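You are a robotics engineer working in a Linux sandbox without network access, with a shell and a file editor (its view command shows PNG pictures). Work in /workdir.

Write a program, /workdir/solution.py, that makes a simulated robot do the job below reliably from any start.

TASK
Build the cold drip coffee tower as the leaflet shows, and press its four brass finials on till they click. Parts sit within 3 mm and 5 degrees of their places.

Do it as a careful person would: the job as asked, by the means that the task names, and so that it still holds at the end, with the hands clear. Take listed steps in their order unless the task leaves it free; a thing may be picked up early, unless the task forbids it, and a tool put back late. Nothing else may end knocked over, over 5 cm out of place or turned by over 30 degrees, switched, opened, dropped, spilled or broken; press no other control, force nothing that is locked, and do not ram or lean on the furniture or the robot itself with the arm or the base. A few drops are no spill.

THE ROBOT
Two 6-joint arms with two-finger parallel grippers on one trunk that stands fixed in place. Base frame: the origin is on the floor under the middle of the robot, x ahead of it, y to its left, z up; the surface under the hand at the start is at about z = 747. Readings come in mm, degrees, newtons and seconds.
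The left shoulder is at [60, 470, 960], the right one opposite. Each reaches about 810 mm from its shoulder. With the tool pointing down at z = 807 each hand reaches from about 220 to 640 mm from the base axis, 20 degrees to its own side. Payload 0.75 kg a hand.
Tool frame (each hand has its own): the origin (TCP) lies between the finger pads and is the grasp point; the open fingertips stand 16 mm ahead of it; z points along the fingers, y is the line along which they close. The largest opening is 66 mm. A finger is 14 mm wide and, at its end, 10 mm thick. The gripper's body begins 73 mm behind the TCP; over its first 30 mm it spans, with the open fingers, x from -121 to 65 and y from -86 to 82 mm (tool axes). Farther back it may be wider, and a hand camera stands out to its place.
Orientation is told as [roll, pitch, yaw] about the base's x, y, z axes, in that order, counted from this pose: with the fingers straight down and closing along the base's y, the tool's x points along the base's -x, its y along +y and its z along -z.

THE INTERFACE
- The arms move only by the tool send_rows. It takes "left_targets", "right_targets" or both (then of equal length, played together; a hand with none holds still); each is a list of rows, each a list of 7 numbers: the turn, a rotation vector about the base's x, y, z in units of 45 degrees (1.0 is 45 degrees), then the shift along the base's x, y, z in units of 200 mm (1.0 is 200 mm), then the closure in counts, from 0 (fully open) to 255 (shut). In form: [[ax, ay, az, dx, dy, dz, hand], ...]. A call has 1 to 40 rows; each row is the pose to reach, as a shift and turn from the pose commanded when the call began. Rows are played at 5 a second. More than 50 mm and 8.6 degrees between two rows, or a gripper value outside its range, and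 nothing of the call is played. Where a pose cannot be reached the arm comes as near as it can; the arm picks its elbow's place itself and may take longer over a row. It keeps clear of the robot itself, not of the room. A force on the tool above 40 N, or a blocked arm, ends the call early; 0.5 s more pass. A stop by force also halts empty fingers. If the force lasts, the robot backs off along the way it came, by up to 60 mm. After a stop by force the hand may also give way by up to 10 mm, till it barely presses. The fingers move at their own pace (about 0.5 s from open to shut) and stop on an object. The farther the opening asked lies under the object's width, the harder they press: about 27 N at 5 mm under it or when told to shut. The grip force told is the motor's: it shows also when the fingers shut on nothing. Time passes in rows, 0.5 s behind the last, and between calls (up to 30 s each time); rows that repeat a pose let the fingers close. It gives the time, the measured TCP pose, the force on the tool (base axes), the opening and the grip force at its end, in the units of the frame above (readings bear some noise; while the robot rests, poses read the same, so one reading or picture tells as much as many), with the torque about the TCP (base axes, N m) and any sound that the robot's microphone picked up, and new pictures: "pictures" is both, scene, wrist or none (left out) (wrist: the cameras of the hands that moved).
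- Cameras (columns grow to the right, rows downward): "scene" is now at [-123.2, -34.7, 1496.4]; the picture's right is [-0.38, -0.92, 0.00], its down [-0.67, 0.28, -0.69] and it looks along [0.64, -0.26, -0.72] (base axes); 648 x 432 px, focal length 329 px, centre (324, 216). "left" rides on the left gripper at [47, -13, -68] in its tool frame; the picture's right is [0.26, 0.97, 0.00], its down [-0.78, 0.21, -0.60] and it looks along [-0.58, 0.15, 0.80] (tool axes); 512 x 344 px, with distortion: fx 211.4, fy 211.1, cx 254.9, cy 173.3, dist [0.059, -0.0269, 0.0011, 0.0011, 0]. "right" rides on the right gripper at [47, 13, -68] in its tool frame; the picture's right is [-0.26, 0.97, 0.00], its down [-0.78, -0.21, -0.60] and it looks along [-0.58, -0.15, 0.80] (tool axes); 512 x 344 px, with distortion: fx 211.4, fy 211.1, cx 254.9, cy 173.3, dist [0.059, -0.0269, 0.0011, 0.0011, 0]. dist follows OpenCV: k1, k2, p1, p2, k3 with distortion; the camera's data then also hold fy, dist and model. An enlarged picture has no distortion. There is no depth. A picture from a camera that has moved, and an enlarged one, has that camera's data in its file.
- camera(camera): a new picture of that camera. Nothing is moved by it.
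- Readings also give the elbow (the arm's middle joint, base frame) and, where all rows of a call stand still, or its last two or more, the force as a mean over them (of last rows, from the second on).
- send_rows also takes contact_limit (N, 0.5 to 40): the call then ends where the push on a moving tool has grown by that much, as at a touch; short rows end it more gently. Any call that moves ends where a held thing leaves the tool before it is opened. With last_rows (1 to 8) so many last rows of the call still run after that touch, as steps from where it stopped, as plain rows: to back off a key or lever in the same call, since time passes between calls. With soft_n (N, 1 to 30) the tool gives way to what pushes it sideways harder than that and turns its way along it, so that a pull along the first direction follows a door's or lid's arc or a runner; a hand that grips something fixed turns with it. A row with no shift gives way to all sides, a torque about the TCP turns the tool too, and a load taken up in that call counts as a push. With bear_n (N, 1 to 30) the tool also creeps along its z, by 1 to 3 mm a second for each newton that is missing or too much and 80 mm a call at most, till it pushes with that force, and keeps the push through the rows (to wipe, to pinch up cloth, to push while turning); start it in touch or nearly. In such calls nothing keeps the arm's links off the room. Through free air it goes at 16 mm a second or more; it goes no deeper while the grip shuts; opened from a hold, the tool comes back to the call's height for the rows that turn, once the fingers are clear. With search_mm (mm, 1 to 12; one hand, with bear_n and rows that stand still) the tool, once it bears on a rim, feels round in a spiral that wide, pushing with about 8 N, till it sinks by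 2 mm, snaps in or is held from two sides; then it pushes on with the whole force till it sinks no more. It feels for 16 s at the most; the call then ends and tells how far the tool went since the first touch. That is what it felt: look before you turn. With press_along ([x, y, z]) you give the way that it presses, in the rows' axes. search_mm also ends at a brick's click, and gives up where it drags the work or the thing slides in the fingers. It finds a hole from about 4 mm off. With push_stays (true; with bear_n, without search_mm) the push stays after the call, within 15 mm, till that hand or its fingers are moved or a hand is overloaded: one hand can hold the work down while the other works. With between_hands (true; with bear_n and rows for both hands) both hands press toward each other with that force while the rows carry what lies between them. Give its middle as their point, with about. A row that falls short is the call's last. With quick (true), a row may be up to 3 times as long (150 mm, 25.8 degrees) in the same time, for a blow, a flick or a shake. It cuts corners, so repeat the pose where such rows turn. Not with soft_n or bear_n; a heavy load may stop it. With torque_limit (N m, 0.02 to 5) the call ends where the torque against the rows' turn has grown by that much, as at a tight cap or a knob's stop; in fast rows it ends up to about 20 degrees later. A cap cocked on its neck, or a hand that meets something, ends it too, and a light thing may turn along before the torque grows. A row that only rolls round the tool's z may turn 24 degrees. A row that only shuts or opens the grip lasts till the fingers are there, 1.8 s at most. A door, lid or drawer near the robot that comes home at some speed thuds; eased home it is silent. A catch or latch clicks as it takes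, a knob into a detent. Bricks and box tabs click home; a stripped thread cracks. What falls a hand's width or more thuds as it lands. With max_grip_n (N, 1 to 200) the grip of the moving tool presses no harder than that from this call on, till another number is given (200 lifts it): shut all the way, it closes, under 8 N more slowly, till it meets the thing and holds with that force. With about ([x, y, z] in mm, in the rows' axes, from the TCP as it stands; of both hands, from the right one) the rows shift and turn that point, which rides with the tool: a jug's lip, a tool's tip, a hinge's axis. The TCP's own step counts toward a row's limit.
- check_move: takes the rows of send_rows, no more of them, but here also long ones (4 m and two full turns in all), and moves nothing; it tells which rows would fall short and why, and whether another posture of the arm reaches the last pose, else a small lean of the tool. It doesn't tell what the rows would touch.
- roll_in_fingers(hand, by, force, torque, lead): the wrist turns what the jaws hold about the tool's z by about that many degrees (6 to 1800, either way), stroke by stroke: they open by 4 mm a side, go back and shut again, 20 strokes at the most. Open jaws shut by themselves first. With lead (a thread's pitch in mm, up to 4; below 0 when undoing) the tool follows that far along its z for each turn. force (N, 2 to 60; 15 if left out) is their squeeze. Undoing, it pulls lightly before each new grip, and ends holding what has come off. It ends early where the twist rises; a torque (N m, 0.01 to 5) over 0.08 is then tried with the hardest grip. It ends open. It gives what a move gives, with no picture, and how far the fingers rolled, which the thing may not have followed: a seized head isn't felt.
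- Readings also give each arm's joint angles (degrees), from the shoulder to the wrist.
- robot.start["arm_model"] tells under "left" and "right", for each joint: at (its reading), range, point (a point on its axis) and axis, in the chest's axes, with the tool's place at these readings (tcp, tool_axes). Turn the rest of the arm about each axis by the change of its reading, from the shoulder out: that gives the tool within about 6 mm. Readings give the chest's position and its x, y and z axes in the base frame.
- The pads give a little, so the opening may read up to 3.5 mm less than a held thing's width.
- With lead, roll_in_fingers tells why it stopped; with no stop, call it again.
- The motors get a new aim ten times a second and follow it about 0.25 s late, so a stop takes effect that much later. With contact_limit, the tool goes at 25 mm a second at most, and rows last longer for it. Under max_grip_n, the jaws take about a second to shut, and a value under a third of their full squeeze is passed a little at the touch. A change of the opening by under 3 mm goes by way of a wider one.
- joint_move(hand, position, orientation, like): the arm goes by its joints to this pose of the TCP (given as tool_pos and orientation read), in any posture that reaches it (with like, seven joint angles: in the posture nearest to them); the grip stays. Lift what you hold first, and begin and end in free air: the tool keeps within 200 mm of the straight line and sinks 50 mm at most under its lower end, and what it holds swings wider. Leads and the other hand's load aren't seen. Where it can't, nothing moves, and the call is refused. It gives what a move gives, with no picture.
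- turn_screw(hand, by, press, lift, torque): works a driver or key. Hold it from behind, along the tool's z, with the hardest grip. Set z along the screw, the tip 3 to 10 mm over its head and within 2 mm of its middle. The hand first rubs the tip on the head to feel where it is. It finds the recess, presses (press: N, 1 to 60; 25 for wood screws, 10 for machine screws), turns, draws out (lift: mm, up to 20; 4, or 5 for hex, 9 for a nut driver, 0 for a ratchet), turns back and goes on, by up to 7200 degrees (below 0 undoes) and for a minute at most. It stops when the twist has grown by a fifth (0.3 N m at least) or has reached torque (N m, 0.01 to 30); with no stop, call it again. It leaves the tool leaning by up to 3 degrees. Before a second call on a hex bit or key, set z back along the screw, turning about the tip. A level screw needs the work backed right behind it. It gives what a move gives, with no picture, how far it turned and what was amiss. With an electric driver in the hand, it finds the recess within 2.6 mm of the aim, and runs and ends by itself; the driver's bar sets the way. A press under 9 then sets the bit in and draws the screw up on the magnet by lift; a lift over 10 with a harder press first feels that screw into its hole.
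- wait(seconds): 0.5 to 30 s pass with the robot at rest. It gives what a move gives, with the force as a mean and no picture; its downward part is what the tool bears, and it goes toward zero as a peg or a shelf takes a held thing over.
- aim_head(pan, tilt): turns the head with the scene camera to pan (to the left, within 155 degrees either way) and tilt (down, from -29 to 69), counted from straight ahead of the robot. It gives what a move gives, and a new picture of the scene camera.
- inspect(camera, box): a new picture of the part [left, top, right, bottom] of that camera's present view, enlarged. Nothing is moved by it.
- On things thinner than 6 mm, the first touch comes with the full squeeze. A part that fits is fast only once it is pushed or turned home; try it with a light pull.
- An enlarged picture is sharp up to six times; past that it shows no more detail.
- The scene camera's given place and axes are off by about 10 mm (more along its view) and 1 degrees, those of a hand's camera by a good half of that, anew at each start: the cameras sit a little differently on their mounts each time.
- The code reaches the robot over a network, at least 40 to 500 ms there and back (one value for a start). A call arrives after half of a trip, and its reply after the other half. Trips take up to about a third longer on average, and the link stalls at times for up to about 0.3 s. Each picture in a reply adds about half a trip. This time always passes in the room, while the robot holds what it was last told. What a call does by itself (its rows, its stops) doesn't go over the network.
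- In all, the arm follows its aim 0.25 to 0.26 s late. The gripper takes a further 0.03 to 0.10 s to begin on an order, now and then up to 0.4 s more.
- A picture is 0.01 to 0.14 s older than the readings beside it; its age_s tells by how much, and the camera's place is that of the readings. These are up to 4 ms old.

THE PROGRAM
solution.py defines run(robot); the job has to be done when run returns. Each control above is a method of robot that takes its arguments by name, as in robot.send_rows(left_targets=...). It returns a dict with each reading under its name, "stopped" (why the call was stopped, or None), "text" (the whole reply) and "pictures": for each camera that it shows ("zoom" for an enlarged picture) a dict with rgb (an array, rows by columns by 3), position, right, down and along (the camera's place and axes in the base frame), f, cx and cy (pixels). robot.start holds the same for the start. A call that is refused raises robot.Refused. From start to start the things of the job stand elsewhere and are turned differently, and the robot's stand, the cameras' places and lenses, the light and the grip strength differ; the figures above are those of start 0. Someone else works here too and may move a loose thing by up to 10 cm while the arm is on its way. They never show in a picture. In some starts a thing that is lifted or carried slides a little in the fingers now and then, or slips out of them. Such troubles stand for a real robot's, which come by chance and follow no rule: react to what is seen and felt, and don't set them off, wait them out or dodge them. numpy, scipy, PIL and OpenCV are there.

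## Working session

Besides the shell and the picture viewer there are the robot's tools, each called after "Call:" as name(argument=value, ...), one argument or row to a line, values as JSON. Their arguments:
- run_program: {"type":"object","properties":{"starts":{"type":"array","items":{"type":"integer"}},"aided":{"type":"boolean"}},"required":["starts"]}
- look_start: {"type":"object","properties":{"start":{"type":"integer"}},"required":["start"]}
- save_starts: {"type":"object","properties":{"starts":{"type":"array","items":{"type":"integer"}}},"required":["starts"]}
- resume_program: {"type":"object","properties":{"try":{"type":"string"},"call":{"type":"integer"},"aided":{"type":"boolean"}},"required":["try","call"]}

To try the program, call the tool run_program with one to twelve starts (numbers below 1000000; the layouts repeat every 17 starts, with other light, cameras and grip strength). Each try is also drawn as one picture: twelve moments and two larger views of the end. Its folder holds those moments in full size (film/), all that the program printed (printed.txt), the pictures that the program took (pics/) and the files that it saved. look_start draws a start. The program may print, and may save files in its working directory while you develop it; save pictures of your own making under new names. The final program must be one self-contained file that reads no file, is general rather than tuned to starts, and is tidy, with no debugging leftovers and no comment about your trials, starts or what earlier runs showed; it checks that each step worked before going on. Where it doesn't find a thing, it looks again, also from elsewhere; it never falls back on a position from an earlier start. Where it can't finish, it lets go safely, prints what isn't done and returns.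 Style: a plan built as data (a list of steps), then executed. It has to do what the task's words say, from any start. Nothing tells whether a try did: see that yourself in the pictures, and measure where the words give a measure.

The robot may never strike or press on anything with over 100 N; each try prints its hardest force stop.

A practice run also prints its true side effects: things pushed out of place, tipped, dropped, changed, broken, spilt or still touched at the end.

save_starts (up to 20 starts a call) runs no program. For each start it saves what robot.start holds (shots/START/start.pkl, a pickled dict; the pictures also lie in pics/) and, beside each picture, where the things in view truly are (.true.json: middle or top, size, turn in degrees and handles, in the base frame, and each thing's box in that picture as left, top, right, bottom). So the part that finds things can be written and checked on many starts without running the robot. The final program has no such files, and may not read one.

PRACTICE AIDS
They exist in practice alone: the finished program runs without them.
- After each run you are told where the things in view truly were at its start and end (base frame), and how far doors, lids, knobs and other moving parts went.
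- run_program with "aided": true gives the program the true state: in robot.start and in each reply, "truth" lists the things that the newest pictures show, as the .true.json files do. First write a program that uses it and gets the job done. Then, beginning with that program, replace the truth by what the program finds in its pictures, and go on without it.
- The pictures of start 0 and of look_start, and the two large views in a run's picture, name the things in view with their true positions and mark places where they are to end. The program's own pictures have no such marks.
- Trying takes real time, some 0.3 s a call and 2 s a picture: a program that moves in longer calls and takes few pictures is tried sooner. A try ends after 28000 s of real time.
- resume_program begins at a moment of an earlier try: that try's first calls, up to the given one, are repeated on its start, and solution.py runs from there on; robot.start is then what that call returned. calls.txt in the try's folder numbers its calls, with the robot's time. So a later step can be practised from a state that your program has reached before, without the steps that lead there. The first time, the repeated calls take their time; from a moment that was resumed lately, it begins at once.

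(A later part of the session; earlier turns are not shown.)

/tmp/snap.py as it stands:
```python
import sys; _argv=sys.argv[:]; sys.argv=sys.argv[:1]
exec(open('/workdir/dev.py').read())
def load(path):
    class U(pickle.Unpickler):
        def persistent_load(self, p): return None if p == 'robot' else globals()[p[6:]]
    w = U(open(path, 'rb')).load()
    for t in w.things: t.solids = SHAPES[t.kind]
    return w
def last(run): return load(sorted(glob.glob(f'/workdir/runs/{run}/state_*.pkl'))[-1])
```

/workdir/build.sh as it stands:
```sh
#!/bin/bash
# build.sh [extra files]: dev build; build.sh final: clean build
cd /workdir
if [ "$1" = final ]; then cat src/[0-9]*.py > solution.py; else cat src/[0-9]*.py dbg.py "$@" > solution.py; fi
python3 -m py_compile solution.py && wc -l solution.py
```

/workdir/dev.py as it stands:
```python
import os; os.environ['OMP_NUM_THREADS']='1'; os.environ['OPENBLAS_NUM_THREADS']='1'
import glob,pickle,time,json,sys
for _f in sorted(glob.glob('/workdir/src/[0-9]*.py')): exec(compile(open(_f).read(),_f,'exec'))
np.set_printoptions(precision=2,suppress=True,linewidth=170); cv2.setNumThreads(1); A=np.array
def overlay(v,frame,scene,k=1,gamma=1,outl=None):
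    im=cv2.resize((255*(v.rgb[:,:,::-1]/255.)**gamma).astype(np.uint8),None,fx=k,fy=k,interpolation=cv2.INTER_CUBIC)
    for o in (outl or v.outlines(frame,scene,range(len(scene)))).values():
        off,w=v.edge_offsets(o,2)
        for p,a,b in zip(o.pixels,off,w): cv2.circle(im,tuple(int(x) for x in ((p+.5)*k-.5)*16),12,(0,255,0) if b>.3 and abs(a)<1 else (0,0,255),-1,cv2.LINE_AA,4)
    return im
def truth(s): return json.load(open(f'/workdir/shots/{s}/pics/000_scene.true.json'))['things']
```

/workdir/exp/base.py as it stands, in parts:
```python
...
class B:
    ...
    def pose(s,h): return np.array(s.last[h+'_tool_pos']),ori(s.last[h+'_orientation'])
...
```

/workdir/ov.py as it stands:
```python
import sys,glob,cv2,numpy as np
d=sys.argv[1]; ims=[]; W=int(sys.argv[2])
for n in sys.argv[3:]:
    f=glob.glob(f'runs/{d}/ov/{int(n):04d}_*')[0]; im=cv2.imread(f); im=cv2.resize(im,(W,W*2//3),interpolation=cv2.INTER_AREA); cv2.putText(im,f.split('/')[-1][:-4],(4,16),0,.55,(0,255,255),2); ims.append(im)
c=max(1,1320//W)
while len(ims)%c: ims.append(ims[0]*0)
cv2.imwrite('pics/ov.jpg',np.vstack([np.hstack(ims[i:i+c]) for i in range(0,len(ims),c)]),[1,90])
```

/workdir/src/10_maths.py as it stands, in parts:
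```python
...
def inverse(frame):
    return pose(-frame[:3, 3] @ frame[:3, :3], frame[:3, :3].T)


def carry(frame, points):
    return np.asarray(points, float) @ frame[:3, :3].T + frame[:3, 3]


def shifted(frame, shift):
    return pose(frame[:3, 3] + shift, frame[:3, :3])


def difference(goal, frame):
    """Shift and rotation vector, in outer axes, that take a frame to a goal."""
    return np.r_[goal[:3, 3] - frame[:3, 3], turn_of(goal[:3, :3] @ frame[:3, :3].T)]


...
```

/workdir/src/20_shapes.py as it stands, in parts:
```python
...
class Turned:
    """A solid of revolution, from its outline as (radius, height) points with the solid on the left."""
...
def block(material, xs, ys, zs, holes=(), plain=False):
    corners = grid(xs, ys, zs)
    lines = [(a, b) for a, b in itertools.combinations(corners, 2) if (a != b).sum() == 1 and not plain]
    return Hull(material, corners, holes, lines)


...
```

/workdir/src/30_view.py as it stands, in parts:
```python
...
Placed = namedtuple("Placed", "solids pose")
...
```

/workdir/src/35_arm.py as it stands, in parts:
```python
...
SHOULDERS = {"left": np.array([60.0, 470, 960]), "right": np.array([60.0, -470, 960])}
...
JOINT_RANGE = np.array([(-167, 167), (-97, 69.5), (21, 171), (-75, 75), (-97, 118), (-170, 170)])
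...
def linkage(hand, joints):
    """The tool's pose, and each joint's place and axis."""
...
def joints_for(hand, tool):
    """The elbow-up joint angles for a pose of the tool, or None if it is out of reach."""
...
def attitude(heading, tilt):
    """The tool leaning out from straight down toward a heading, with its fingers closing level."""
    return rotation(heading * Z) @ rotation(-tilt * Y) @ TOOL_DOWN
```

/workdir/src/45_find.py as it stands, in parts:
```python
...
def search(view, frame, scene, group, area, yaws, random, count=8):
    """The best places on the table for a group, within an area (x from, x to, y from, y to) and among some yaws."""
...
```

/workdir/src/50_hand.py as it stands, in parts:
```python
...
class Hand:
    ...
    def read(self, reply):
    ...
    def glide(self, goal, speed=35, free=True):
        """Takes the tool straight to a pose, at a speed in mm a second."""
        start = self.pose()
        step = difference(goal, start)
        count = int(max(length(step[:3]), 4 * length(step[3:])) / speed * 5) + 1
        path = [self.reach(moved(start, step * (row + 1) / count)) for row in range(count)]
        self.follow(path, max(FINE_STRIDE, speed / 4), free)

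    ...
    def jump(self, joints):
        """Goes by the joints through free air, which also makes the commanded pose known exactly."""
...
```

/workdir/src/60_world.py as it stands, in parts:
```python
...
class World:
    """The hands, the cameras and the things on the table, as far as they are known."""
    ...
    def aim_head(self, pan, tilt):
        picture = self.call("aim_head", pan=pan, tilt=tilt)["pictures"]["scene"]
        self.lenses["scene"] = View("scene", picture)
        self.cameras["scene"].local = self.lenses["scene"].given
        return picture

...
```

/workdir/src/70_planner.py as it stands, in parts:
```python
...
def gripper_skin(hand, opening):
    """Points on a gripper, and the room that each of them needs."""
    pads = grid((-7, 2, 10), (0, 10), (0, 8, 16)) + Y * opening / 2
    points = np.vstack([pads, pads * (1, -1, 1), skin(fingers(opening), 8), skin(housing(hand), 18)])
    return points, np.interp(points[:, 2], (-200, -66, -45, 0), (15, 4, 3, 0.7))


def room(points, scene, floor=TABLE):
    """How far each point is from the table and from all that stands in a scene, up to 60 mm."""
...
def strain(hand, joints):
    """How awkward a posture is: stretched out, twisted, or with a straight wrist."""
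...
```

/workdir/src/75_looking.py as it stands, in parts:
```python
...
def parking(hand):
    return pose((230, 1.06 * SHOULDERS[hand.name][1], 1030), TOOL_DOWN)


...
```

```bash
cd /workdir; cat > /tmp/m2.py <<'E'
exec(open('/tmp/snap.py').read())
for f in sorted(glob.glob('/workdir/runs/02[23]*/moves.pkl')):
    D=pickle.load(open(f,'rb')); s=''
    for d in D:
        cs=np.vstack([d['q0'],d['cs']])
        if cs[:,4].min()<5 and cs[:,4].max()>-5 :
            s+=f" #{d['n']}{d['hand'][0]}({cs[0,4]:.0f}>{cs[-1,4]:.0f} r{cs[0,3]:.0f}>{cs[-1,3]:.0f} e{np.abs(d['q']-d['cs'][-1]).max():.0f} {(d['held'] or '')[:3]})"
    print(f.split('/')[-2],s[:700])
E
python3 /tmp/m2.py; for s in 110 112 116 142 113; do grep -B3 "heard: snap" runs/023_start$s/log.txt | grep -E "==|snap" | cut -c1-120; done
```

```text
022_start102  #582l(41>-35 r0>22 e1 ) #597l(-32>45 r26>-3 e1 fin) #616l(42>-31 r-3>6 e1 ) #627l(-27>42 r8>9 e1 fin)
022_start103  #495l(94>-22 r6>1 e1 ) #506l(-17>47 r5>-12 e1 fin) #699r(54>-25 r3>8 e1 ) #712r(-22>45 r10>-0 e1 nee)
022_start104 
022_start105  #209r(20>-25 r-7>2 e0 lon) #233r(-17>34 r2>-0 e1 ) #584l(44>-25 r-0>-17 e0 ) #598l(-21>54 r-20>10 e1 fin)
022_start106  #39r(29>-15 r-49>39 e1 ) #60r(-18>21 r-28>26 e1 car) #350r(55>-14 r-0>-41 e0 ) #365r(-15>23 r-37>22 e1 sho) #529l(76>-27 r-5>-2 e1 ) #543l(-22>42 r-4>6 e1 fin) #562l(43>-24 r7>3 e0 ) #573l(-20>42 r3>19 e1 fin) #663r(41>-33 r1>58 e1 ) #674r(-32>33 r59>22 e3 jar) #739r(51>-33 r0>4 e1 ) #750r(-28>42 r3>-16 e1 nee)
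022_start107  #302r(64>-20 r2>26 e1 ) #315r(-15>38 r37>2 e1 fil) #722r(52>-21 r-0>-26 e1 ) #733r(-16>45 r-32>3 e1 nee)
022_start108  #39r(27>-19 r-49>-10 e1 ) #53r(-19>28 r-10>-46 e1 car)
022_start109  #535l(77>-22 r13>-4 e1 ) #563l(-19>47 r-7>-1 e1 fin)
023_start110  #56l(24>-17 r-29>24 e1 fin) #79l(-16>23 r26>-0 e1 ) #604l(85>-23 r9>-22 e1 ) #621l(-19>43 r-26>-14 e1 fin) #794r(60>-25 r-1>20 e0 ) #811r(-20>55 r25>-1 e1 lid) #838r(52>-16 r-1>-22 e0 ) #851r(-13>50 r-16>-2 e1 nee)
023_start111 
023_start112  #655l(45>-18 r0>22 e2 ) #670l(-14>41 r27>17 e1 fin) #865r(56>-21 r-0>-42 e0 ) #880r(-17>46 r-52>-7 e2 nee)
023_start113  #643l(82>-27 r11>-13 e1 ) #658l(-22>52 r-16>-5 e2 fin) #681l(56>-26 r-3>-46 e1 ) #871l(-20>88 r-63>2 e102 ) #873l(-4>-5 r-100>-99 e5 )
023_start114  #581l(88>-31 r11>-14 e0 ) #658l(-13>47 r-32>1 e177 ) #661l(-1>47 r-153>1 e156 ) #662l(-1>-2 r-151>-150 e1 ) #664l(-1>47 r-150>1 e177 ) #718l(-44>88 r-173>1 e91 ) #720l(-3>-4 r-13>-12 e108 ) #726l(-61>87 r54>5 e191 )
023_start115 
023_start116  #592l(79>-21 r8>28 e1 ) #605l(-18>40 r32>2 e1 fin)
023_start117  #656l(42>-32 r-1>6 e1 ) #669l(-29>41 r7>-11 e1 fin) #694l(39>-21 r-12>-8 e1 ) #710l(-19>37 r-10>-20 e0 fin)
023_start118  #45r(30>-16 r-45>-54 e1 ) #61r(-17>28 r-50>-20 e0 car)
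023_start119 
023_start121 
023_start142  #39r(28>-19 r-47>-9 e1 ) #55r(-19>28 r-9>-46 e1 car) #341r(24>-23 r-1>-4 e1 ) #356r(-17>36 r-6>-6 e1 fil) #598l(85>-31 r5>-7 e1 ) #617l(-21>43 r-10>8 e1 fin) #787r(53>-37 r-3>-14 e0 ) #803r(-30>51 r-18>-3 e2 lid) #831r(45>-23 r-0>-9 e1 ) #843r(-19>46 r-10>-5 e1 nee)
#638 t1297 send l x6 p[504.   41.4 981. ] F[ 2.4 -1.5  7.7] g16.3 26.3  ['heard: snap']
#671 t1369 send l x10 p[412.5  15.2 980.6] F[-1.4  3.2  5.8] g17.0 21.0  ['heard: snap']
  == held finial q0.69 part-seat [ 0.5  0.5 18.4] lean 1.0 corr [-0.2 -0.5  0.5  0.1  0.   0. ]
#700 t1433 send l x7 p[484.2 129.1 978. ] F[-1.   1.2  9.2] g16.6 30.6  ['heard: snap']
#737 t1514 send l x8 p[392.  104.1 976.6] F[ 7.4 -5.9 13.5] g17.0 30.0  ['heard: snap']
#645 t1421 send r x9 p[486.8  26.8 980. ] F[-1.9 -2.   5.1] g16.5 29.1  ['heard: snap']
#681 t1502 send l x8 p[485.2 -64.  978.5] F[ 3.3 -5.   8.7] g16.3 24.3  ['heard: snap']
#728 t1603 send l x10 p[391.6 -64.2 983.3] F[-9.3 13.9 -0.8] g16.9 32.8  ['heard: snap']
#768 t1689 send l x7 p[390.   32.  982.4] F[-0.9 -1.5  5.3] g16.3 30.4  ['heard: snap']
#618 t1220 send l x10 p[449.4 -95.7 979.5] F[ 0.5 -0.2  2.8] g16.5 29.6  ['heard: snap']
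#653 t1293 send l x11 p[488.9 -11.2 981.2] F[-2.9  2.5  2.6] g16.7 29.9  ['heard: snap']
#685 t1358 send l x6 p[362.4 -58.5 982.4] F[  9.6 -15.9   4.5] g16.0 29.4  ['heard: snap']
  == held finial q0.89 part-seat [-0.5 -0.1 15.5] lean 0.7 corr [ 2.9 -2.7  0.2 -0.1  0.7 -0. ]
#719 t1425 send l x10 p[402.8  25.  983.2] F[ 4.2 -5.3 12.1] g17.0 32.6  ['heard: snap']
#632 t1043 send l x5 p[501.4  30.  978.6] F[ 6.4 -6.6 11.3] g16.7 23.7  ['heard: snap']
#667 t1103 send l x9 p[509.8 123.7 980.1] F[ 5.2 -3.  13.5] g16.5 32.9  ['heard: snap']
#701 t1162 send l x9 p[409.9  27.6 981.5] F[ 1.4 -1.2  8.1] g16.7 28.5  ['heard: snap']
#733 t1218 send l x8 p[412.2 123.4 978. ] F[ 3.4 -2.8 11.3] g16.9 33.0  ['heard: snap']
#673 t1170 send l x9 p[509.1 -54.3 980.9] F[ 7.  -8.6  9.9] g16.5 20.7  ['heard: snap']
```

```bash
cd /workdir; cat > /tmp/x1.py <<'E'

def run(robot):
    w = World(robot); out = []
    for hand in w.hands.values():
        hand.glide(shifted(hand.pose(), Z * max(10, 1010 - hand.pose()[2, 3])), 150, False)
        hand.jump(joints_for(hand.name, parking(hand)))
    w.aim_head(0, 69)
    rng = np.random.default_rng(_START_ := int(os.getcwd().split('start')[-1]))
    n = 0
    while n < 160:
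        hand = w.hands['left' if n % 2 else 'right']; sg = 1 if n % 2 else -1
        tool = pose((rng.uniform(200, 370), sg * rng.uniform(-50, 620), 1050), attitude(-sg * rng.uniform(-30, 110), rng.uniform(0, 62)))
        low = shifted(tool, -290 * Z)
        path = [joints_for(hand.name, shifted(low, h * Z)) for h in np.linspace(160, 0, 17)]
        if any(q is None for q in path) or strain(hand, path[-1]) > 12 or (np.array(path) > JOINT_RANGE[:, 1]).any() or np.abs(np.diff(path, axis=0)).max() > 12: continue
        q0 = joints_for(hand.name, hand.command)
        qs = list(np.linspace(q0, path[0], 21)[1:]) + path[1:]
        rows = []
        for q in qs:
            st = difference(linkage(hand.name, q)[0], hand.command); rows.append([*(st[3:] / 45).tolist(), *(st[:3] / 200).tolist(), 120])
        try: r = robot.check_move(**{hand.name + '_targets': rows})['text']
        except robot.Refused as e: r = 'REFUSED ' + str(e)
        out.append((hand.name, np.array(qs), r)); n += 1
    pickle.dump(out, open('out.pkl', 'wb'))
E
./build.sh /tmp/x1.py
```

```text
1888 solution.py
```

Call:
run_program(
  starts=[113,114],
)

```text
start 113: the program ran to its end; ended at 23 s after 165 calls; force stops 0; side effects: none; picture: runs/025_start113/film.png
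truly, at the start (base frame, mm): tower base middle [474.0, 4.0, 765.0], turned -105.0 degrees; long pillar middle [606.0, -140.0, 823.0], turned -90.0 degrees; short pillar middle [554.0, -140.0, 799.0], turned -90.0 degrees; long pillar middle [606.0, -190.0, 823.0], turned -90.0 degrees; short pillar middle [554.0, -190.0, 799.0], turned -90.0 degrees; long pillar middle [606.0, -240.0, 823.0], turned -90.0 degrees; short pillar middle [554.0, -240.0, 799.0], turned -90.0 degrees; long pillar middle [606.0, -290.0, 823.0], turned -90.0 degrees; short pillar middle [554.0, -290.0, 799.0], turned -90.0 degrees; square wooden plate middle [394.0, 259.0, 766.0], turned -103.0 degrees; square wooden plate middle [550.0, 223.0, 766.0], turned -103.0 degrees; small glass carafe middle [421.0, -426.0, 779.0], turned 6.0 degrees; coffee chamber middle [700.0, -171.0, 784.0], turned -93.0 degrees; white filter middle [335.0, -115.0, 770.0], turned -124.0 degrees; blue water jar middle [460.0, -246.0, 819.0], turned -91.0 degrees; wooden jar lid middle [655.0, -387.0, 760.0], turned -10.0 degrees
truly, at the end (base frame, mm): tower base middle [474.0, 4.0, 765.0], turned -105.0 degrees; long pillar middle [606.0, -140.0, 823.0], turned -90.0 degrees; short pillar middle [554.0, -140.0, 799.0], turned -90.0 degrees; long pillar middle [606.0, -190.0, 823.0], turned -90.0 degrees; short pillar middle [554.0, -190.0, 799.0], turned -90.0 degrees; long pillar middle [606.0, -240.0, 823.0], turned -90.0 degrees; short pillar middle [554.0, -240.0, 799.0], turned -90.0 degrees; long pillar middle [606.0, -290.0, 823.0], turned -90.0 degrees; short pillar middle [554.0, -290.0, 799.0], turned -90.0 degrees; square wooden plate middle [394.0, 259.0, 766.0], turned -103.0 degrees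; square wooden plate middle [550.0, 223.0, 766.0], turned -103.0 degrees; small glass carafe middle [421.0, -426.0, 779.0], turned 6.0 degrees; coffee chamber middle [700.0, -171.0, 784.0], turned -93.0 degrees; white filter middle [335.0, -115.0, 770.0], turned -124.0 degrees; blue water jar middle [460.0, -246.0, 819.0], turned -91.0 degrees; wooden jar lid middle [655.0, -387.0, 760.0], turned -10.0 degrees

start 114: the program ran to its end; ended at 69 s after 165 calls; force stops 0; side effects: none; picture: runs/025_start114/film.png
truly, at the start (base frame, mm): tower base middle [423.0, 17.0, 765.0], turned 1.0 degrees; long pillar middle [670.0, -167.0, 823.0], turned -110.0 degrees; short pillar middle [621.0, -149.0, 799.0], turned -110.0 degrees; long pillar middle [653.0, -214.0, 823.0], turned -110.0 degrees; short pillar middle [604.0, -196.0, 799.0], turned -110.0 degrees; long pillar middle [636.0, -261.0, 823.0], turned -110.0 degrees; short pillar middle [587.0, -243.0, 799.0], turned -110.0 degrees; long pillar middle [619.0, -308.0, 823.0], turned -110.0 degrees; short pillar middle [570.0, -290.0, 799.0], turned -110.0 degrees; square wooden plate middle [432.0, 245.0, 766.0], turned -104.0 degrees; square wooden plate middle [588.0, 205.0, 766.0], turned -104.0 degrees; small glass carafe middle [349.0, -298.0, 779.0], turned 59.0 degrees; coffee chamber middle [556.0, 61.0, 784.0], turned 117.0 degrees; white filter middle [563.0, -28.0, 770.0], turned 117.0 degrees; blue water jar middle [460.0, -296.0, 819.0], turned -86.0 degrees; wooden jar lid middle [410.0, -428.0, 760.0], turned 178.0 degrees
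truly, at the end (base frame, mm): tower base middle [423.0, 17.0, 765.0], turned 1.0 degrees; long pillar middle [670.0, -167.0, 823.0], turned -110.0 degrees; short pillar middle [621.0, -149.0, 799.0], turned -110.0 degrees; long pillar middle [653.0, -214.0, 823.0], turned -110.0 degrees; short pillar middle [604.0, -196.0, 799.0], turned -110.0 degrees; long pillar middle [636.0, -261.0, 823.0], turned -110.0 degrees; short pillar middle [587.0, -243.0, 799.0], turned -110.0 degrees; long pillar middle [619.0, -308.0, 823.0], turned -110.0 degrees; short pillar middle [570.0, -290.0, 799.0], turned -110.0 degrees; square wooden plate middle [432.0, 245.0, 766.0], turned -104.0 degrees; square wooden plate middle [588.0, 205.0, 766.0], turned -104.0 degrees; small glass carafe middle [349.0, -298.0, 779.0], turned 59.0 degrees; coffee chamber middle [556.0, 61.0, 784.0], turned 117.0 degrees; white filter middle [563.0, -28.0, 770.0], turned 117.0 degrees; blue water jar middle [460.0, -296.0, 819.0], turned -86.0 degrees; wooden jar lid middle [410.0, -428.0, 760.0], turned 178.0 degrees
```

```bash
cd /workdir; ls runs/025_start113/pics | head; cat > /tmp/d.py <<'E'
exec(open('/tmp/snap.py').read())
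import re,collections
out=pickle.load(open('/workdir/runs/025_start113/out.pkl','rb'))+pickle.load(open('/workdir/runs/025_start114/out.pkl','rb'))
print(collections.Counter(re.sub(r'[-\d.]+','N',o[2])[:110] for o in out).most_common(14))
for o in [o for o in out if 'body' in o[2]][:4]: print(o[2])
E
python3 /tmp/d.py
```

```text
000_left.json
000_left.png
000_right.json
000_right.png
000_scene.json
000_scene.png
006_scene.json
006_scene.png
[('every row is in reach', 214), ("left hand would fall short: row N, N, N, N, N, N, N, N (row N: the arm would meet the robot's body; short by N", 9), ("right hand would fall short: row N, N, N, N, N, N, N (row N: the arm would meet the robot's body; short by N m", 8), ("left hand would fall short: row N, N, N, N, N (row N: the arm would meet the robot's body; short by N mm and N", 8), ("left hand would fall short: row N, N (row N: the arm would meet the robot's body; short by N mm and N degrees;", 8), ("right hand would fall short: row N, N, N, N, N, N, N, N, N (row N: the arm would meet the robot's body; short ", 8), ("right hand would fall short: row N, N, N, N, N, N (row N: the arm would meet the robot's body; short by N mm a", 7), ("right hand would fall short: row N, N (row N: the arm would meet the robot's body; short by N mm and N degrees", 7), ("left hand would fall short: row N, N, N, N, N, N (row N: the arm would meet the robot's body; short by N mm an", 6), ("left hand would fall short: row N, N, N, N, N, N, N (row N: the arm would meet the robot's body; short by N mm", 6), ("left hand would fall short: row N, N, N, N (row N: the arm would meet the robot's body; short by N mm and N de", 5), ("left hand would fall short: row N, N, N, N, N, N, N, N, N (row N: the arm would meet the robot's body; short b", 5), ("left hand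 would fall short: row N, N, N (row N: the arm would meet the robot's body; short by N mm and N degre", 4), ("right hand would fall short: row N, N, N, N, N, N, N, N (row N: the arm would meet the robot's body; short by ", 4)]
right hand would fall short: row 30, 31, 32, 33, 34, 35, 36 (row 30: the arm would meet the robot's body; short by 6.0 mm and 0.0 degrees; no clear posture reaches the last pose from here)
right hand would fall short: row 30, 31, 32, 33, 34, 35, 36 (row 30: the arm would meet the robot's body; short by 6.0 mm and 0.0 degrees; no clear posture reaches the last pose from here)
left hand would fall short: row 31, 32, 33, 34, 35, 36 (row 31: the arm would meet the robot's body; short by 6.0 mm and 0.0 degrees; no clear posture reaches the last pose from here; it does with the tool turned by [-6.0, 11.0, -9.0] degrees about the base axes)
left hand would fall short: row 30, 31, 32, 33, 34, 35, 36 (row 30: the arm would meet the robot's body; short by 7.0 mm and 0.0 degrees; no clear posture reaches the last pose from here; it does with the tool turned by [-1.0, 12.0, -9.0] degrees about the base axes)
```

View /workdir/runs/025_start113/pics/006_scene.png

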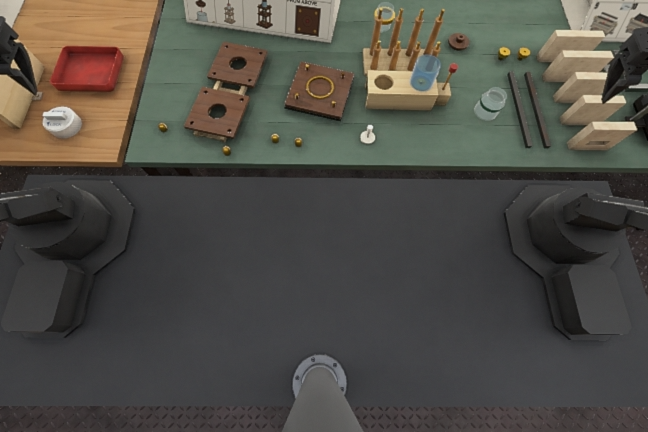

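```bash
cd /workdir; cat > /tmp/d.py <<'E'
exec(open('/tmp/snap.py').read())
import re,collections,json
out=pickle.load(open('/workdir/runs/025_start113/out.pkl','rb'))+pickle.load(open('/workdir/runs/025_start114/out.pkl','rb'))
good,bad=[],[]
for name,qs,t in out:
    if 'every row' in t: good+= [(name,qs[k]) for k in (-1,-4,-8)]
    elif 'body' in t:
        k=int(re.search(r'row (\d+)',t).group(1))-1
        bad.append((name,qs[k])); good.append((name,qs[k-1]))
    else: print(t[:150])
def pts(name,q):
    tool,pl,ax=linkage(name,q); p,n=gripper_skin(name,35)
    return np.vstack([carry(tool,p),np.linspace(pl[2],pl[4],8)]), np.r_[0*n,[30]*8], np.r_[n,[34]*8]
G=[pts(*g) for g in good]; B=[pts(*b) for b in bad]
def gap(P,x,z): return np.array([(np.where((p[:,0]>x)&(p[:,2]>z),np.hypot(p[:,0]-x,p[:,2]-z),np.maximum(p[:,0]-x,p[:,2]-z))-r).min() for p,r,_ in P])
res=[]
for x in range(150,260,5):
  for z in range(760,900,5):
    g,b=gap(G,x,z),gap(B,x,z)
    for m in range(0,40,2): res.append(((g<m).sum()+(b>m).sum(),x,z,m))
print(len(G),len(B),sorted(res)[:10])
pickle.dump((G,B,good,bad),open('/tmp/gb.pkl','wb'))
print(open('/workdir/runs/025_start113/pics/006_scene.json').read())
E
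python3 /tmp/d.py
```

```text
left hand would fall short: row 18 (row 18: the arm can't take that pose from this posture; short by 38.0 mm and 7.0 degrees; another posture of the a
747 105 [(np.int64(72), 175, 825, 4), (np.int64(73), 170, 820, 10), (np.int64(73), 175, 825, 2), (np.int64(74), 170, 830, 4), (np.int64(74), 175, 830, 0), (np.int64(75), 165, 810, 18), (np.int64(75), 170, 835, 0), (np.int64(76), 160, 800, 28), (np.int64(76), 160, 810, 20), (np.int64(76), 160, 825, 10)]
{"position": [-145.5, -0.1, 1466.2], "right": [-0.0008, -1.0, 0.0], "down": [-0.9316, 0.0007, -0.3634], "along": [0.3634, -0.0003, -0.9316], "f": 336.6, "cx": 324.0, "cy": 216.0, "age_s": 0.118}
```

```bash
cd /workdir; cat > /tmp/d2.py <<'E'
exec(open('/tmp/snap.py').read())
G,B,good,bad=pickle.load(open('/tmp/gb.pkl','rb'))
def d(p,x,z): return np.where((p[:,0]>x)&(p[:,2]>z),np.hypot(p[:,0]-x,p[:,2]-z),np.maximum(p[:,0]-x,p[:,2]-z))
x,z=190,833
for (name,q),(p,r,n) in list(zip(bad,B))[:45]:
    g=d(p,x,z)-r; i=g.argmin(); tool=linkage(name,q)[0]
    ax=carry(tool,np.linspace((0,0,-200),(0,0,0),21)); a=d(ax,x,z)
    print(name[0],tool[:3,3].round(),'gap',g[i].round(),carry(inverse(tool),p[i]).round(),'axis',a.min().round(),-200+10*a.argmin(), q.round())
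E
python3 /tmp/d2.py
```

```text
r [212. -51. 820.] gap -7.0 [ 15. -34. -18.] axis 10.0 -20 [ 86.  34.  98. -44.  61. 122.]
r [249. -49. 820.] gap -7.0 [ 65.   1. -73.] axis 33.0 -50 [ 83.  31. 108. -65.  48. 123.]
l [340. 485. 810.] gap 29.0 [  35.   15. -138.] axis 64.0 -140 [  6.  22. 168.   5. -67.   1.]
l [338. 372. 820.] gap 20.0 [  35.  -45. -133.] axis 62.0 -140 [-15.  25. 167.   6. -74.   1.]
l [223. 158. 800.] gap -10.0 [ 23.  38. -36.] axis 17.0 -40 [ -76.   20.  123.   39.   43. -118.]
l [252. 270. 830.] gap -13.0 [ 65. -25. -73.] axis 36.0 -50 [ -80.   19.  138.   62.   63. -155.]
l [216. 145. 800.] gap -12.0 [ 20. -38. -31.] axis 11.0 -40 [-76.  17. 127.  41.  32. -99.]
l [257. 240. 770.] gap 2.0 [ 20. -86. -73.] axis 59.0 -70 [-46.  14. 142. -26.  10.  43.]
r [ 228. -564.  760.] gap -4.0 [ 65.   1. -73.] axis 34.0 -70 [-31.   8. 156.   7.  13. -34.]
l [218.  98. 830.] gap -7.0 [ 65. -25. -73.] axis 17.0 -20 [ -87.   37.   97.   46.   78. -138.]
r [234. -73. 810.] gap -6.0 [ 23.  38. -36.] axis 27.0 -40 [ 78.  23. 119. -61.  30. 104.]
l [221. 111. 830.] gap -15.0 [ 65. -25. -73.] axis 19.0 -30 [-81.  18. 142. -53. -41.  20.]
r [ 246. -482.  820.] gap 15.0 [ 20.  38. -31.] axis 55.0 -20 [ -27.   -4.  153.   34.   42. -134.]
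l [275. 551. 780.] gap -3.0 [ 20. -86. -73.] axis 59.0 -90 [ 49.  16. 148. -57.  40. 154.]
l [305.  11. 790.] gap -8.0 [  35.   25. -126.] axis 24.0 -120 [ -81.   51.   82.   67.   68. -129.]
r [ 225. -146.  830.] gap -12.0 [ 65.   1. -73.] axis 18.0 -30 [ 89.  27. 121. -63.  64. 144.]
r [209.  -2. 790.] gap -13.0 [ 23. -38. -36.] axis 10.0 -50 [ 77.  39.  86. -16.  54.  90.]
l [222. 102. 830.] gap -9.0 [ 65. -25. -73.] axis 18.0 -30 [ -89.   32.  108.   56.   68. -137.]
r [ 244. -237.  840.] gap -12.0 [ 65.  25. -73.] axis 45.0 -40 [ 42.  12. 167. -16. -58.   0.]
l [208. -47. 830.] gap -6.0 [ 14.  31. -11.] axis 11.0 -20 [ -89.   59.   52.   45.   90. -118.]
r [ 202. -114.  810.] gap -10.0 [ 14. -31. -11.] axis 7.0 -20 [ 75.  22. 114. -18.  45.  98.]
r [282. -60. 830.] gap -10.0 [ 65.   1. -84.] axis 49.0 -80 [ 82.  36. 103. -69.  62. 132.]
l [247. 592. 810.] gap -1.0 [ 27. -35. -42.] axis 39.0 -50 [ 63.   8. 149. -51.  46. 148.]
l [239.  25. 800.] gap -8.0 [ 30.  29. -48.] axis 27.0 -50 [ -80.   42.   84.   34.   66. -119.]
r [ 201. -466.  900.] gap 48.0 [10. 18. 16.] axis 68.0 0 [ -25.  -25.  150.   20.   70. -136.]
r [264. -37. 770.] gap -2.0 [ 20.  86. -73.] axis 64.0 -80 [ 64.  32. 106.   3.  21.  -6.]
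r [279.  46. 760.] gap -19.0 [ 65.  25. -95.] axis 36.0 -110 [ 76.  46.  86. -51.  34.  90.]
r [ 311. -102.  770.] gap -5.0 [  35.  -45. -133.] axis 32.0 -140 [ 76.  43. 101. -62.  61. 137.]
r [ 209. -102.  840.] gap -6.0 [ 65.   1. -73.] axis 19.0 -10 [ 75.  15. 146.  23. -38.  -9.]
l [255. 556. 770.] gap -13.0 [ 65. -25. -73.] axis 46.0 -80 [ 39.   8. 156. -60.  19. 127.]
l [201. 144. 850.] gap -1.0 [ 10. -18.  16.] axis 20.0 0 [-62.   5. 130. -19.  29.  44.]
r [254.  42. 820.] gap -10.0 [ 65.   1. -73.] axis 36.0 -60 [ 83.  41.  88. -62.  50. 110.]
l [255.  31. 780.] gap -16.0 [ 65.  -1. -73.] axis 37.0 -80 [ -77.   43.   83.   29.   62. -117.]
r [242. -78. 830.] gap -13.0 [ 65.  25. -84.] axis 42.0 -50 [ 65.  21. 140.  -2. -38.   1.]
l [226.  59. 820.] gap -8.0 [ 65. -25. -73.] axis 18.0 -40 [ -86.   40.   90.   44.   74. -131.]
r [244.  33. 770.] gap -12.0 [ 65.   1. -73.] axis 36.0 -80 [ 76.  52.  65. -18.  66. 105.]
l [212.  88. 810.] gap -9.0 [ 15.  34. -18.] axis 17.0 -30 [ -75.   27.  103.   17.   53. -112.]
l [223. 122. 830.] gap -12.0 [ 65. -25. -73.] axis 18.0 -30 [ -89.   31.  111.   57.   69. -140.]
l [258. 290. 820.] gap -13.0 [ 65. -13. -73.] axis 38.0 -60 [ -76.   16.  143.   64.   55. -154.]
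r [218. -30. 790.] gap -9.0 [ 23.  38. -36.] axis 23.0 -50 [72. 34. 94. -7. 48. 56.]
r [ 218. -317.  840.] gap -1.0 [10. 28.  8.] axis 29.0 0 [ 40. -12. 152.   8.  32. -31.]
l [226. 206. 800.] gap -8.0 [ 20.  38. -31.] axis 25.0 -40 [ -70.   16.  128.   28.   43. -121.]
r [ 225. -452.  840.] gap 6.0 [-7. 28. 16.] axis 36.0 0 [ -15.  -12.  154.   24.   48. -130.]
l [277. 165. 830.] gap -8.0 [ 65. -25. -73.] axis 54.0 -80 [-70.  16. 146. -48. -42.  16.]
l [311. 224. 790.] gap -6.0 [  35.  -25. -126.] axis 28.0 -130 [-66.  29. 148. -50. -57.   3.]
```

```bash
cd /workdir; cat > /tmp/d2.py <<'E'
exec(open('/tmp/snap.py').read())
G,B,good,bad=pickle.load(open('/tmp/gb.pkl','rb'))
for x,z,R,H in ((190,835,100,915),(195,835,110,915),(190,835,120,900),(190,835,110,940),(195,840,120,925),(200,840,125,930)):
    TR=[Placed([block('black',(-200,x),(-630,630),(700,z),plain=True)]+[Turned('black',(0,z),(R,z),(R,H),(0,H),at=s[:2]) for s in SHOULDERS.values()],np.eye(4))]
    g=np.array([(room(p,TR,0)-n).min() for p,r,n in G]); b=np.array([(room(p,TR,0)-n).min() for p,r,n in B])
    print(x,z,R,H,'bad accepted',(b>0).sum(),np.sort(b)[-6:].round(),'good rejected',(g<0).sum(),len(g))
for i in np.argsort(-b)[:5]: print(bad[i][0],linkage(*bad[i])[0][:3,3].round(),bad[i][1].round(),b[i])
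E
python3 /tmp/d2.py
```

```text
190 835 100 915 bad accepted 6 [ 1.  6.  6.  8. 10. 11.] good rejected 157 747
195 835 110 915 bad accepted 4 [-3. -2.  1.  2.  2.  4.] good rejected 186 747
190 835 120 900 bad accepted 3 [-2. -1. -0.  1.  3.  6.] good rejected 166 747
190 835 110 940 bad accepted 2 [-2. -2. -1. -1.  1.  6.] good rejected 166 747
195 840 120 925 bad accepted 1 [-7. -7. -6. -4. -4.  1.] good rejected 204 747
200 840 125 930 bad accepted 0 [-9. -9. -9. -8. -8. -3.] good rejected 221 747
right [ 237. -200.  800.] [ 53.  13. 131.  13.  30. -57.] -3.2658119807113493
right [204.  23. 850.] [ 72.  33.  83.   6.  55. -30.] -8.199551529015093
right [ 229. -589.  810.] [ -39.   -1.  149.    7.   36. -130.] -8.462867654993572
right [ 209. -248.  850.] [ 46.  -5. 143.  24.  35. -76.] -8.873726590786259
left [201. 144. 850.] [-62.   5. 130. -19.  29.  44.] -9.05712423160885
```

```bash
cd /workdir; grep -n -A32 ">> place filter" runs/023_start118/log.txt | tail -42 | cut -c1-190; grep -n -E "^>> |!!" runs/023_start118/log.txt | tail -12
```

```text
405:>> place filter seat [540.1  -4.6 860.8] (cpu 109)
406-#357 t610 send r x40 p[ 537.5   -8.3 1025.6] F[-14.7 -14.4  -7.9] g10.3 31.4  
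407-#358 t612 send r x7 p[536.7  -8.8 991.2] F[16.8 17.4  3.9] g10.4 31.9  
408-  [359] left f621: base 0.57/0.1/0.0 plate 0.56/0.0/0.0 caraf 0.64/0.2/0.0 chamb 0.59/0.1/0.1 long 0.69/0.2/0.0 long 0.47/0.1/0.0 long 0.65/0.2/0.1 filte 0.57/0.6/0.8
409-  [360] scene f1727: base 0.65/0.1/0.0 plate 0.53/0.1/0.0 caraf 0.86/0.0/0.0 chamb 0.55/0.1/0.0 long 0.62/0.0/0.1 long 0.75/0.0/0.0 long 0.72/0.1/0.1 long 0.52/0.1/0.0 filte 0.65/0.8/0.2
410-  [361] right f211: plate 0.63/0.7/0.1 chamb 0.47/0.3/0.0 long 0.64/0.1/0.0 long 0.68/0.1/0.0 filte 0.57/0.2/0.1
411-  == held filter q0.65 part-seat [-1.5 -2.  71.9] lean 1.1 corr [ 1.3  0.2 -0.7  0.3 -0.8  0.1]
412-#362 t615 send r x6 p[535.9  -8.7 979.2] F[15.6 16.7  1.6] g10.4 31.6  
413-#363 t617 send r x5 p[537.3  -9.  977. ] F[14.4 13.2  3.1] g10.4 31.3  
414-#364 t619 send r x6 p[537.6  -7.  977.6] F[-6.2 -5.9  0.1] g10.4 31.5  
415-  [365] left f660: base 0.60/0.1/0.0 plate 0.53/0.0/0.0 caraf 0.65/0.0/0.0 chamb 0.63/0.0/0.0 long 0.71/0.1/0.0 long 0.49/0.0/0.0 long 0.68/0.1/0.0 filte 0.46/0.3/0.2
416-  [366] scene f1807: base 0.64/0.0/0.1 plate 0.51/0.0/0.0 caraf 0.85/0.0/0.0 chamb 0.64/0.1/0.0 long 0.61/0.0/0.0 long 0.75/0.0/0.0 long 0.67/0.1/0.0 long 0.50/0.0/0.0 filte 0.67/0.1/0.1
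417-  [367] right f211: plate 0.64/0.2/0.0 chamb 0.64/0.2/0.0 long 0.63/0.1/0.0 long 0.67/0.1/0.0 filte 0.59/0.1/0.1
418-  == held filter q0.67 part-seat [-0.1  0.5 58.2] lean 0.6 corr [ 1.2 -0.2 -0.3  0.3 -0.7  0.1]
419-#368 t622 send r x4 p[537.3  -7.4 972.6] F[7.9 6.3 3.5] g10.4 31.1  
420-#369 t623 send r x4 p[538.1  -7.2 979.3] F[-5.7 -5.9 -0.3] g10.4 31.0  
421-#370 t625 send r x4 p[537.1  -8.5 969.3] F[-10.5 -10.1  -5.1] g10.4 30.8  
422-#371 t626 send r x5 p[538.8  -6.3 981.2] F[2.3 3.6 3.1] g10.4 31.9  
423-#372 t628 send r x5 p[538.2  -7.1 978.4] F[-12.4 -14.1  -4.2] g10.4 31.7  
424-#373 t632 send r x17 p[537.9  -7.  935.9] F[3.  2.7 3.9] g10.4 31.5  
425-  [374] left f813: base 0.55/0.0/0.0 plate 0.50/0.1/0.1 caraf 0.64/0.1/0.1 chamb 0.60/0.1/0.0 long 0.73/0.3/0.1 long 0.50/0.1/0.0 long 0.64/0.2/0.1 filte 0.35/2.7/0.5
426-  [375] scene f1807: base 0.69/0.1/0.1 plate 0.56/0.1/0.1 caraf 0.85/0.1/0.0 chamb 0.68/0.0/0.0 long 0.59/0.1/0.1 long 0.55/0.2/0.1 filte 0.24/0.0/0.0
427-  [376] right f211: plate 0.62/0.5/0.1 chamb 0.57/0.1/0.0 long 0.62/0.2/0.0 long 0.65/0.2/0.1 long 0.65/0.1/0.0 filte 0.17/0.0/0.0
428-  == held filter q0.35 part-seat [ 0.1  0.3 14. ] lean 0.6 corr [ 1.2 -0.  -2.3 -0.2 -0.7  0.1]
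429-#377 t636 send r x3 p[536.9  -7.8 932.7] F[-7.4 -8.4 -1.5] g17.8 0.0  
430-#378 t638 send r x11 p[536.2  -8.6 965.8] F[ 0.9 -0.3 -5.3] g17.8 0.0  
431-  [379] left f998: plate 0.50/0.2/0.1 caraf 0.53/0.4/0.1 chamb 0.53/0.0/0.0 long 0.54/0.3/0.1 long 0.49/0.1/0.1 long 0.53/0.1/0.1 filte 0.31/4.4/0.7
432-  [380] scene f1807: base 0.66/0.2/0.1 plate 0.51/0.1/0.1 caraf 0.85/0.2/0.1 chamb 0.63/0.0/0.0 long 0.59/0.1/0.1 long 0.66/0.1/0.0 long 0.51/0.1/0.1 filte 0.32/3.5/2.2
433-  [381] right f211: plate 0.57/1.0/0.1 chamb 0.57/0.4/0.0 long 0.54/0.2/0.0 long 0.69/0.3/0.1 long 0.66/0.2/0.1 filte 0.09/0.0/0.0
434-  == FREE filter q0.32 part-seat [-4.  -0.9  4.3] lean 1.4 corr [-2.5 -3.3  4.2 -0.7 -1.6 -0.1]
435-#382 t644 send r x16 p[ 327.1 -217.2 1019. ] F[5.6 7.4 1.6] g17.8 0.0  
436-#383 t645 send r x3 p[ 327.7 -218.1 1019.2] F[8.  5.3 2.5] g65.9 0.0  
437-  [384] left f990: plate 0.50/0.0/0.0 caraf 0.53/0.1/0.1 chamb 0.53/0.0/0.0 long 0.58/0.1/0.0 long 0.51/0.0/0.0 long 0.57/0.1/0.1 filte 0.32/6.2/4.1
454:>> bring filter (cpu 169)
455:>> move_closer filter (cpu 172)
456:!! Setback in move_closer no way was found to grasp the filter
457:!! Setback in bring no way was found to grasp the filter
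459:>> bring filter (cpu 195)
460:>> move_closer filter (cpu 198)
461:!! Setback in move_closer no way was found to grasp the filter
462:!! Setback in bring no way was found to grasp the filter
464:>> bring filter (cpu 221)
465:>> move_closer filter (cpu 224)
466:!! Setback in move_closer no way was found to grasp the filter
467:!! Setback in bring no way was found to grasp the filter
```

```bash
cd /workdir; python3 ov.py 023_start118 440 379 380 381 384 385 386; for s in 110 111 112 113 114 116 117 118 119 121 142; do grep "FREE filter" runs/023_start$s/log.txt | cut -c1-90; done
```

```text
  == FREE filter q0.86 part-seat [-1.5  0.6  0.1] lean 0.3 corr [-0.6  1.5  0.1  0.4 -0.1 
  == FREE filter q0.78 part-seat [-1.2  1.4  0.1] lean 1.4 corr [-0.9  1.5  0.1  0.8  0.8 
  == FREE filter q0.83 part-seat [-1.1  0.4  0.1] lean 0.9 corr [ 0.1  1.2  0.1 -0.2 -0.9 
  == FREE filter q0.75 part-seat [-0.8  0.9  0.1] lean 2.0 corr [-1.1  0.6  0.1  0.1  1.9 
  == FREE filter q0.71 part-seat [-1.5 -0.2 -0.3] lean 0.4 corr [-1.1 -0.9 -0.4 -0.2  0.1 
  == FREE filter q0.88 part-seat [ 0.1  0.2 -0.1] lean 1.1 corr [ 0.2  0.2 -0.1 -0.6 -0.9 
  == FREE filter q0.83 part-seat [-2.2 -0.5  0.1] lean 1.7 corr [-1.8  1.8  0.1  1.3  0.5 
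  == FREE filter q0.32 part-seat [-4.  -0.9  4.3] lean 1.4 corr [-2.5 -3.3  4.2 -0.7 -1.6 
  == FREE filter q0.32 part-seat [-2.5 -3.9  4.1] lean 4.0 corr [ 0.5 -4.6  4.1 -3.2 -2.6 
  == FREE filter q0.70 part-seat [-3.  -0.1  0.1] lean 2.5 corr [-2.7  1.2  0.1  1.   2.  
  == FREE filter q0.70 part-seat [-1.4 -0.2 -0. ] lean 0.6 corr [-1.5  0.4 -0.1  0.2  0.3 
  == FREE filter q0.74 part-seat [-0.5  0.8 -0.3] lean 1.0 corr [ 0.1  1.  -0.4  0.3  0.6 
```

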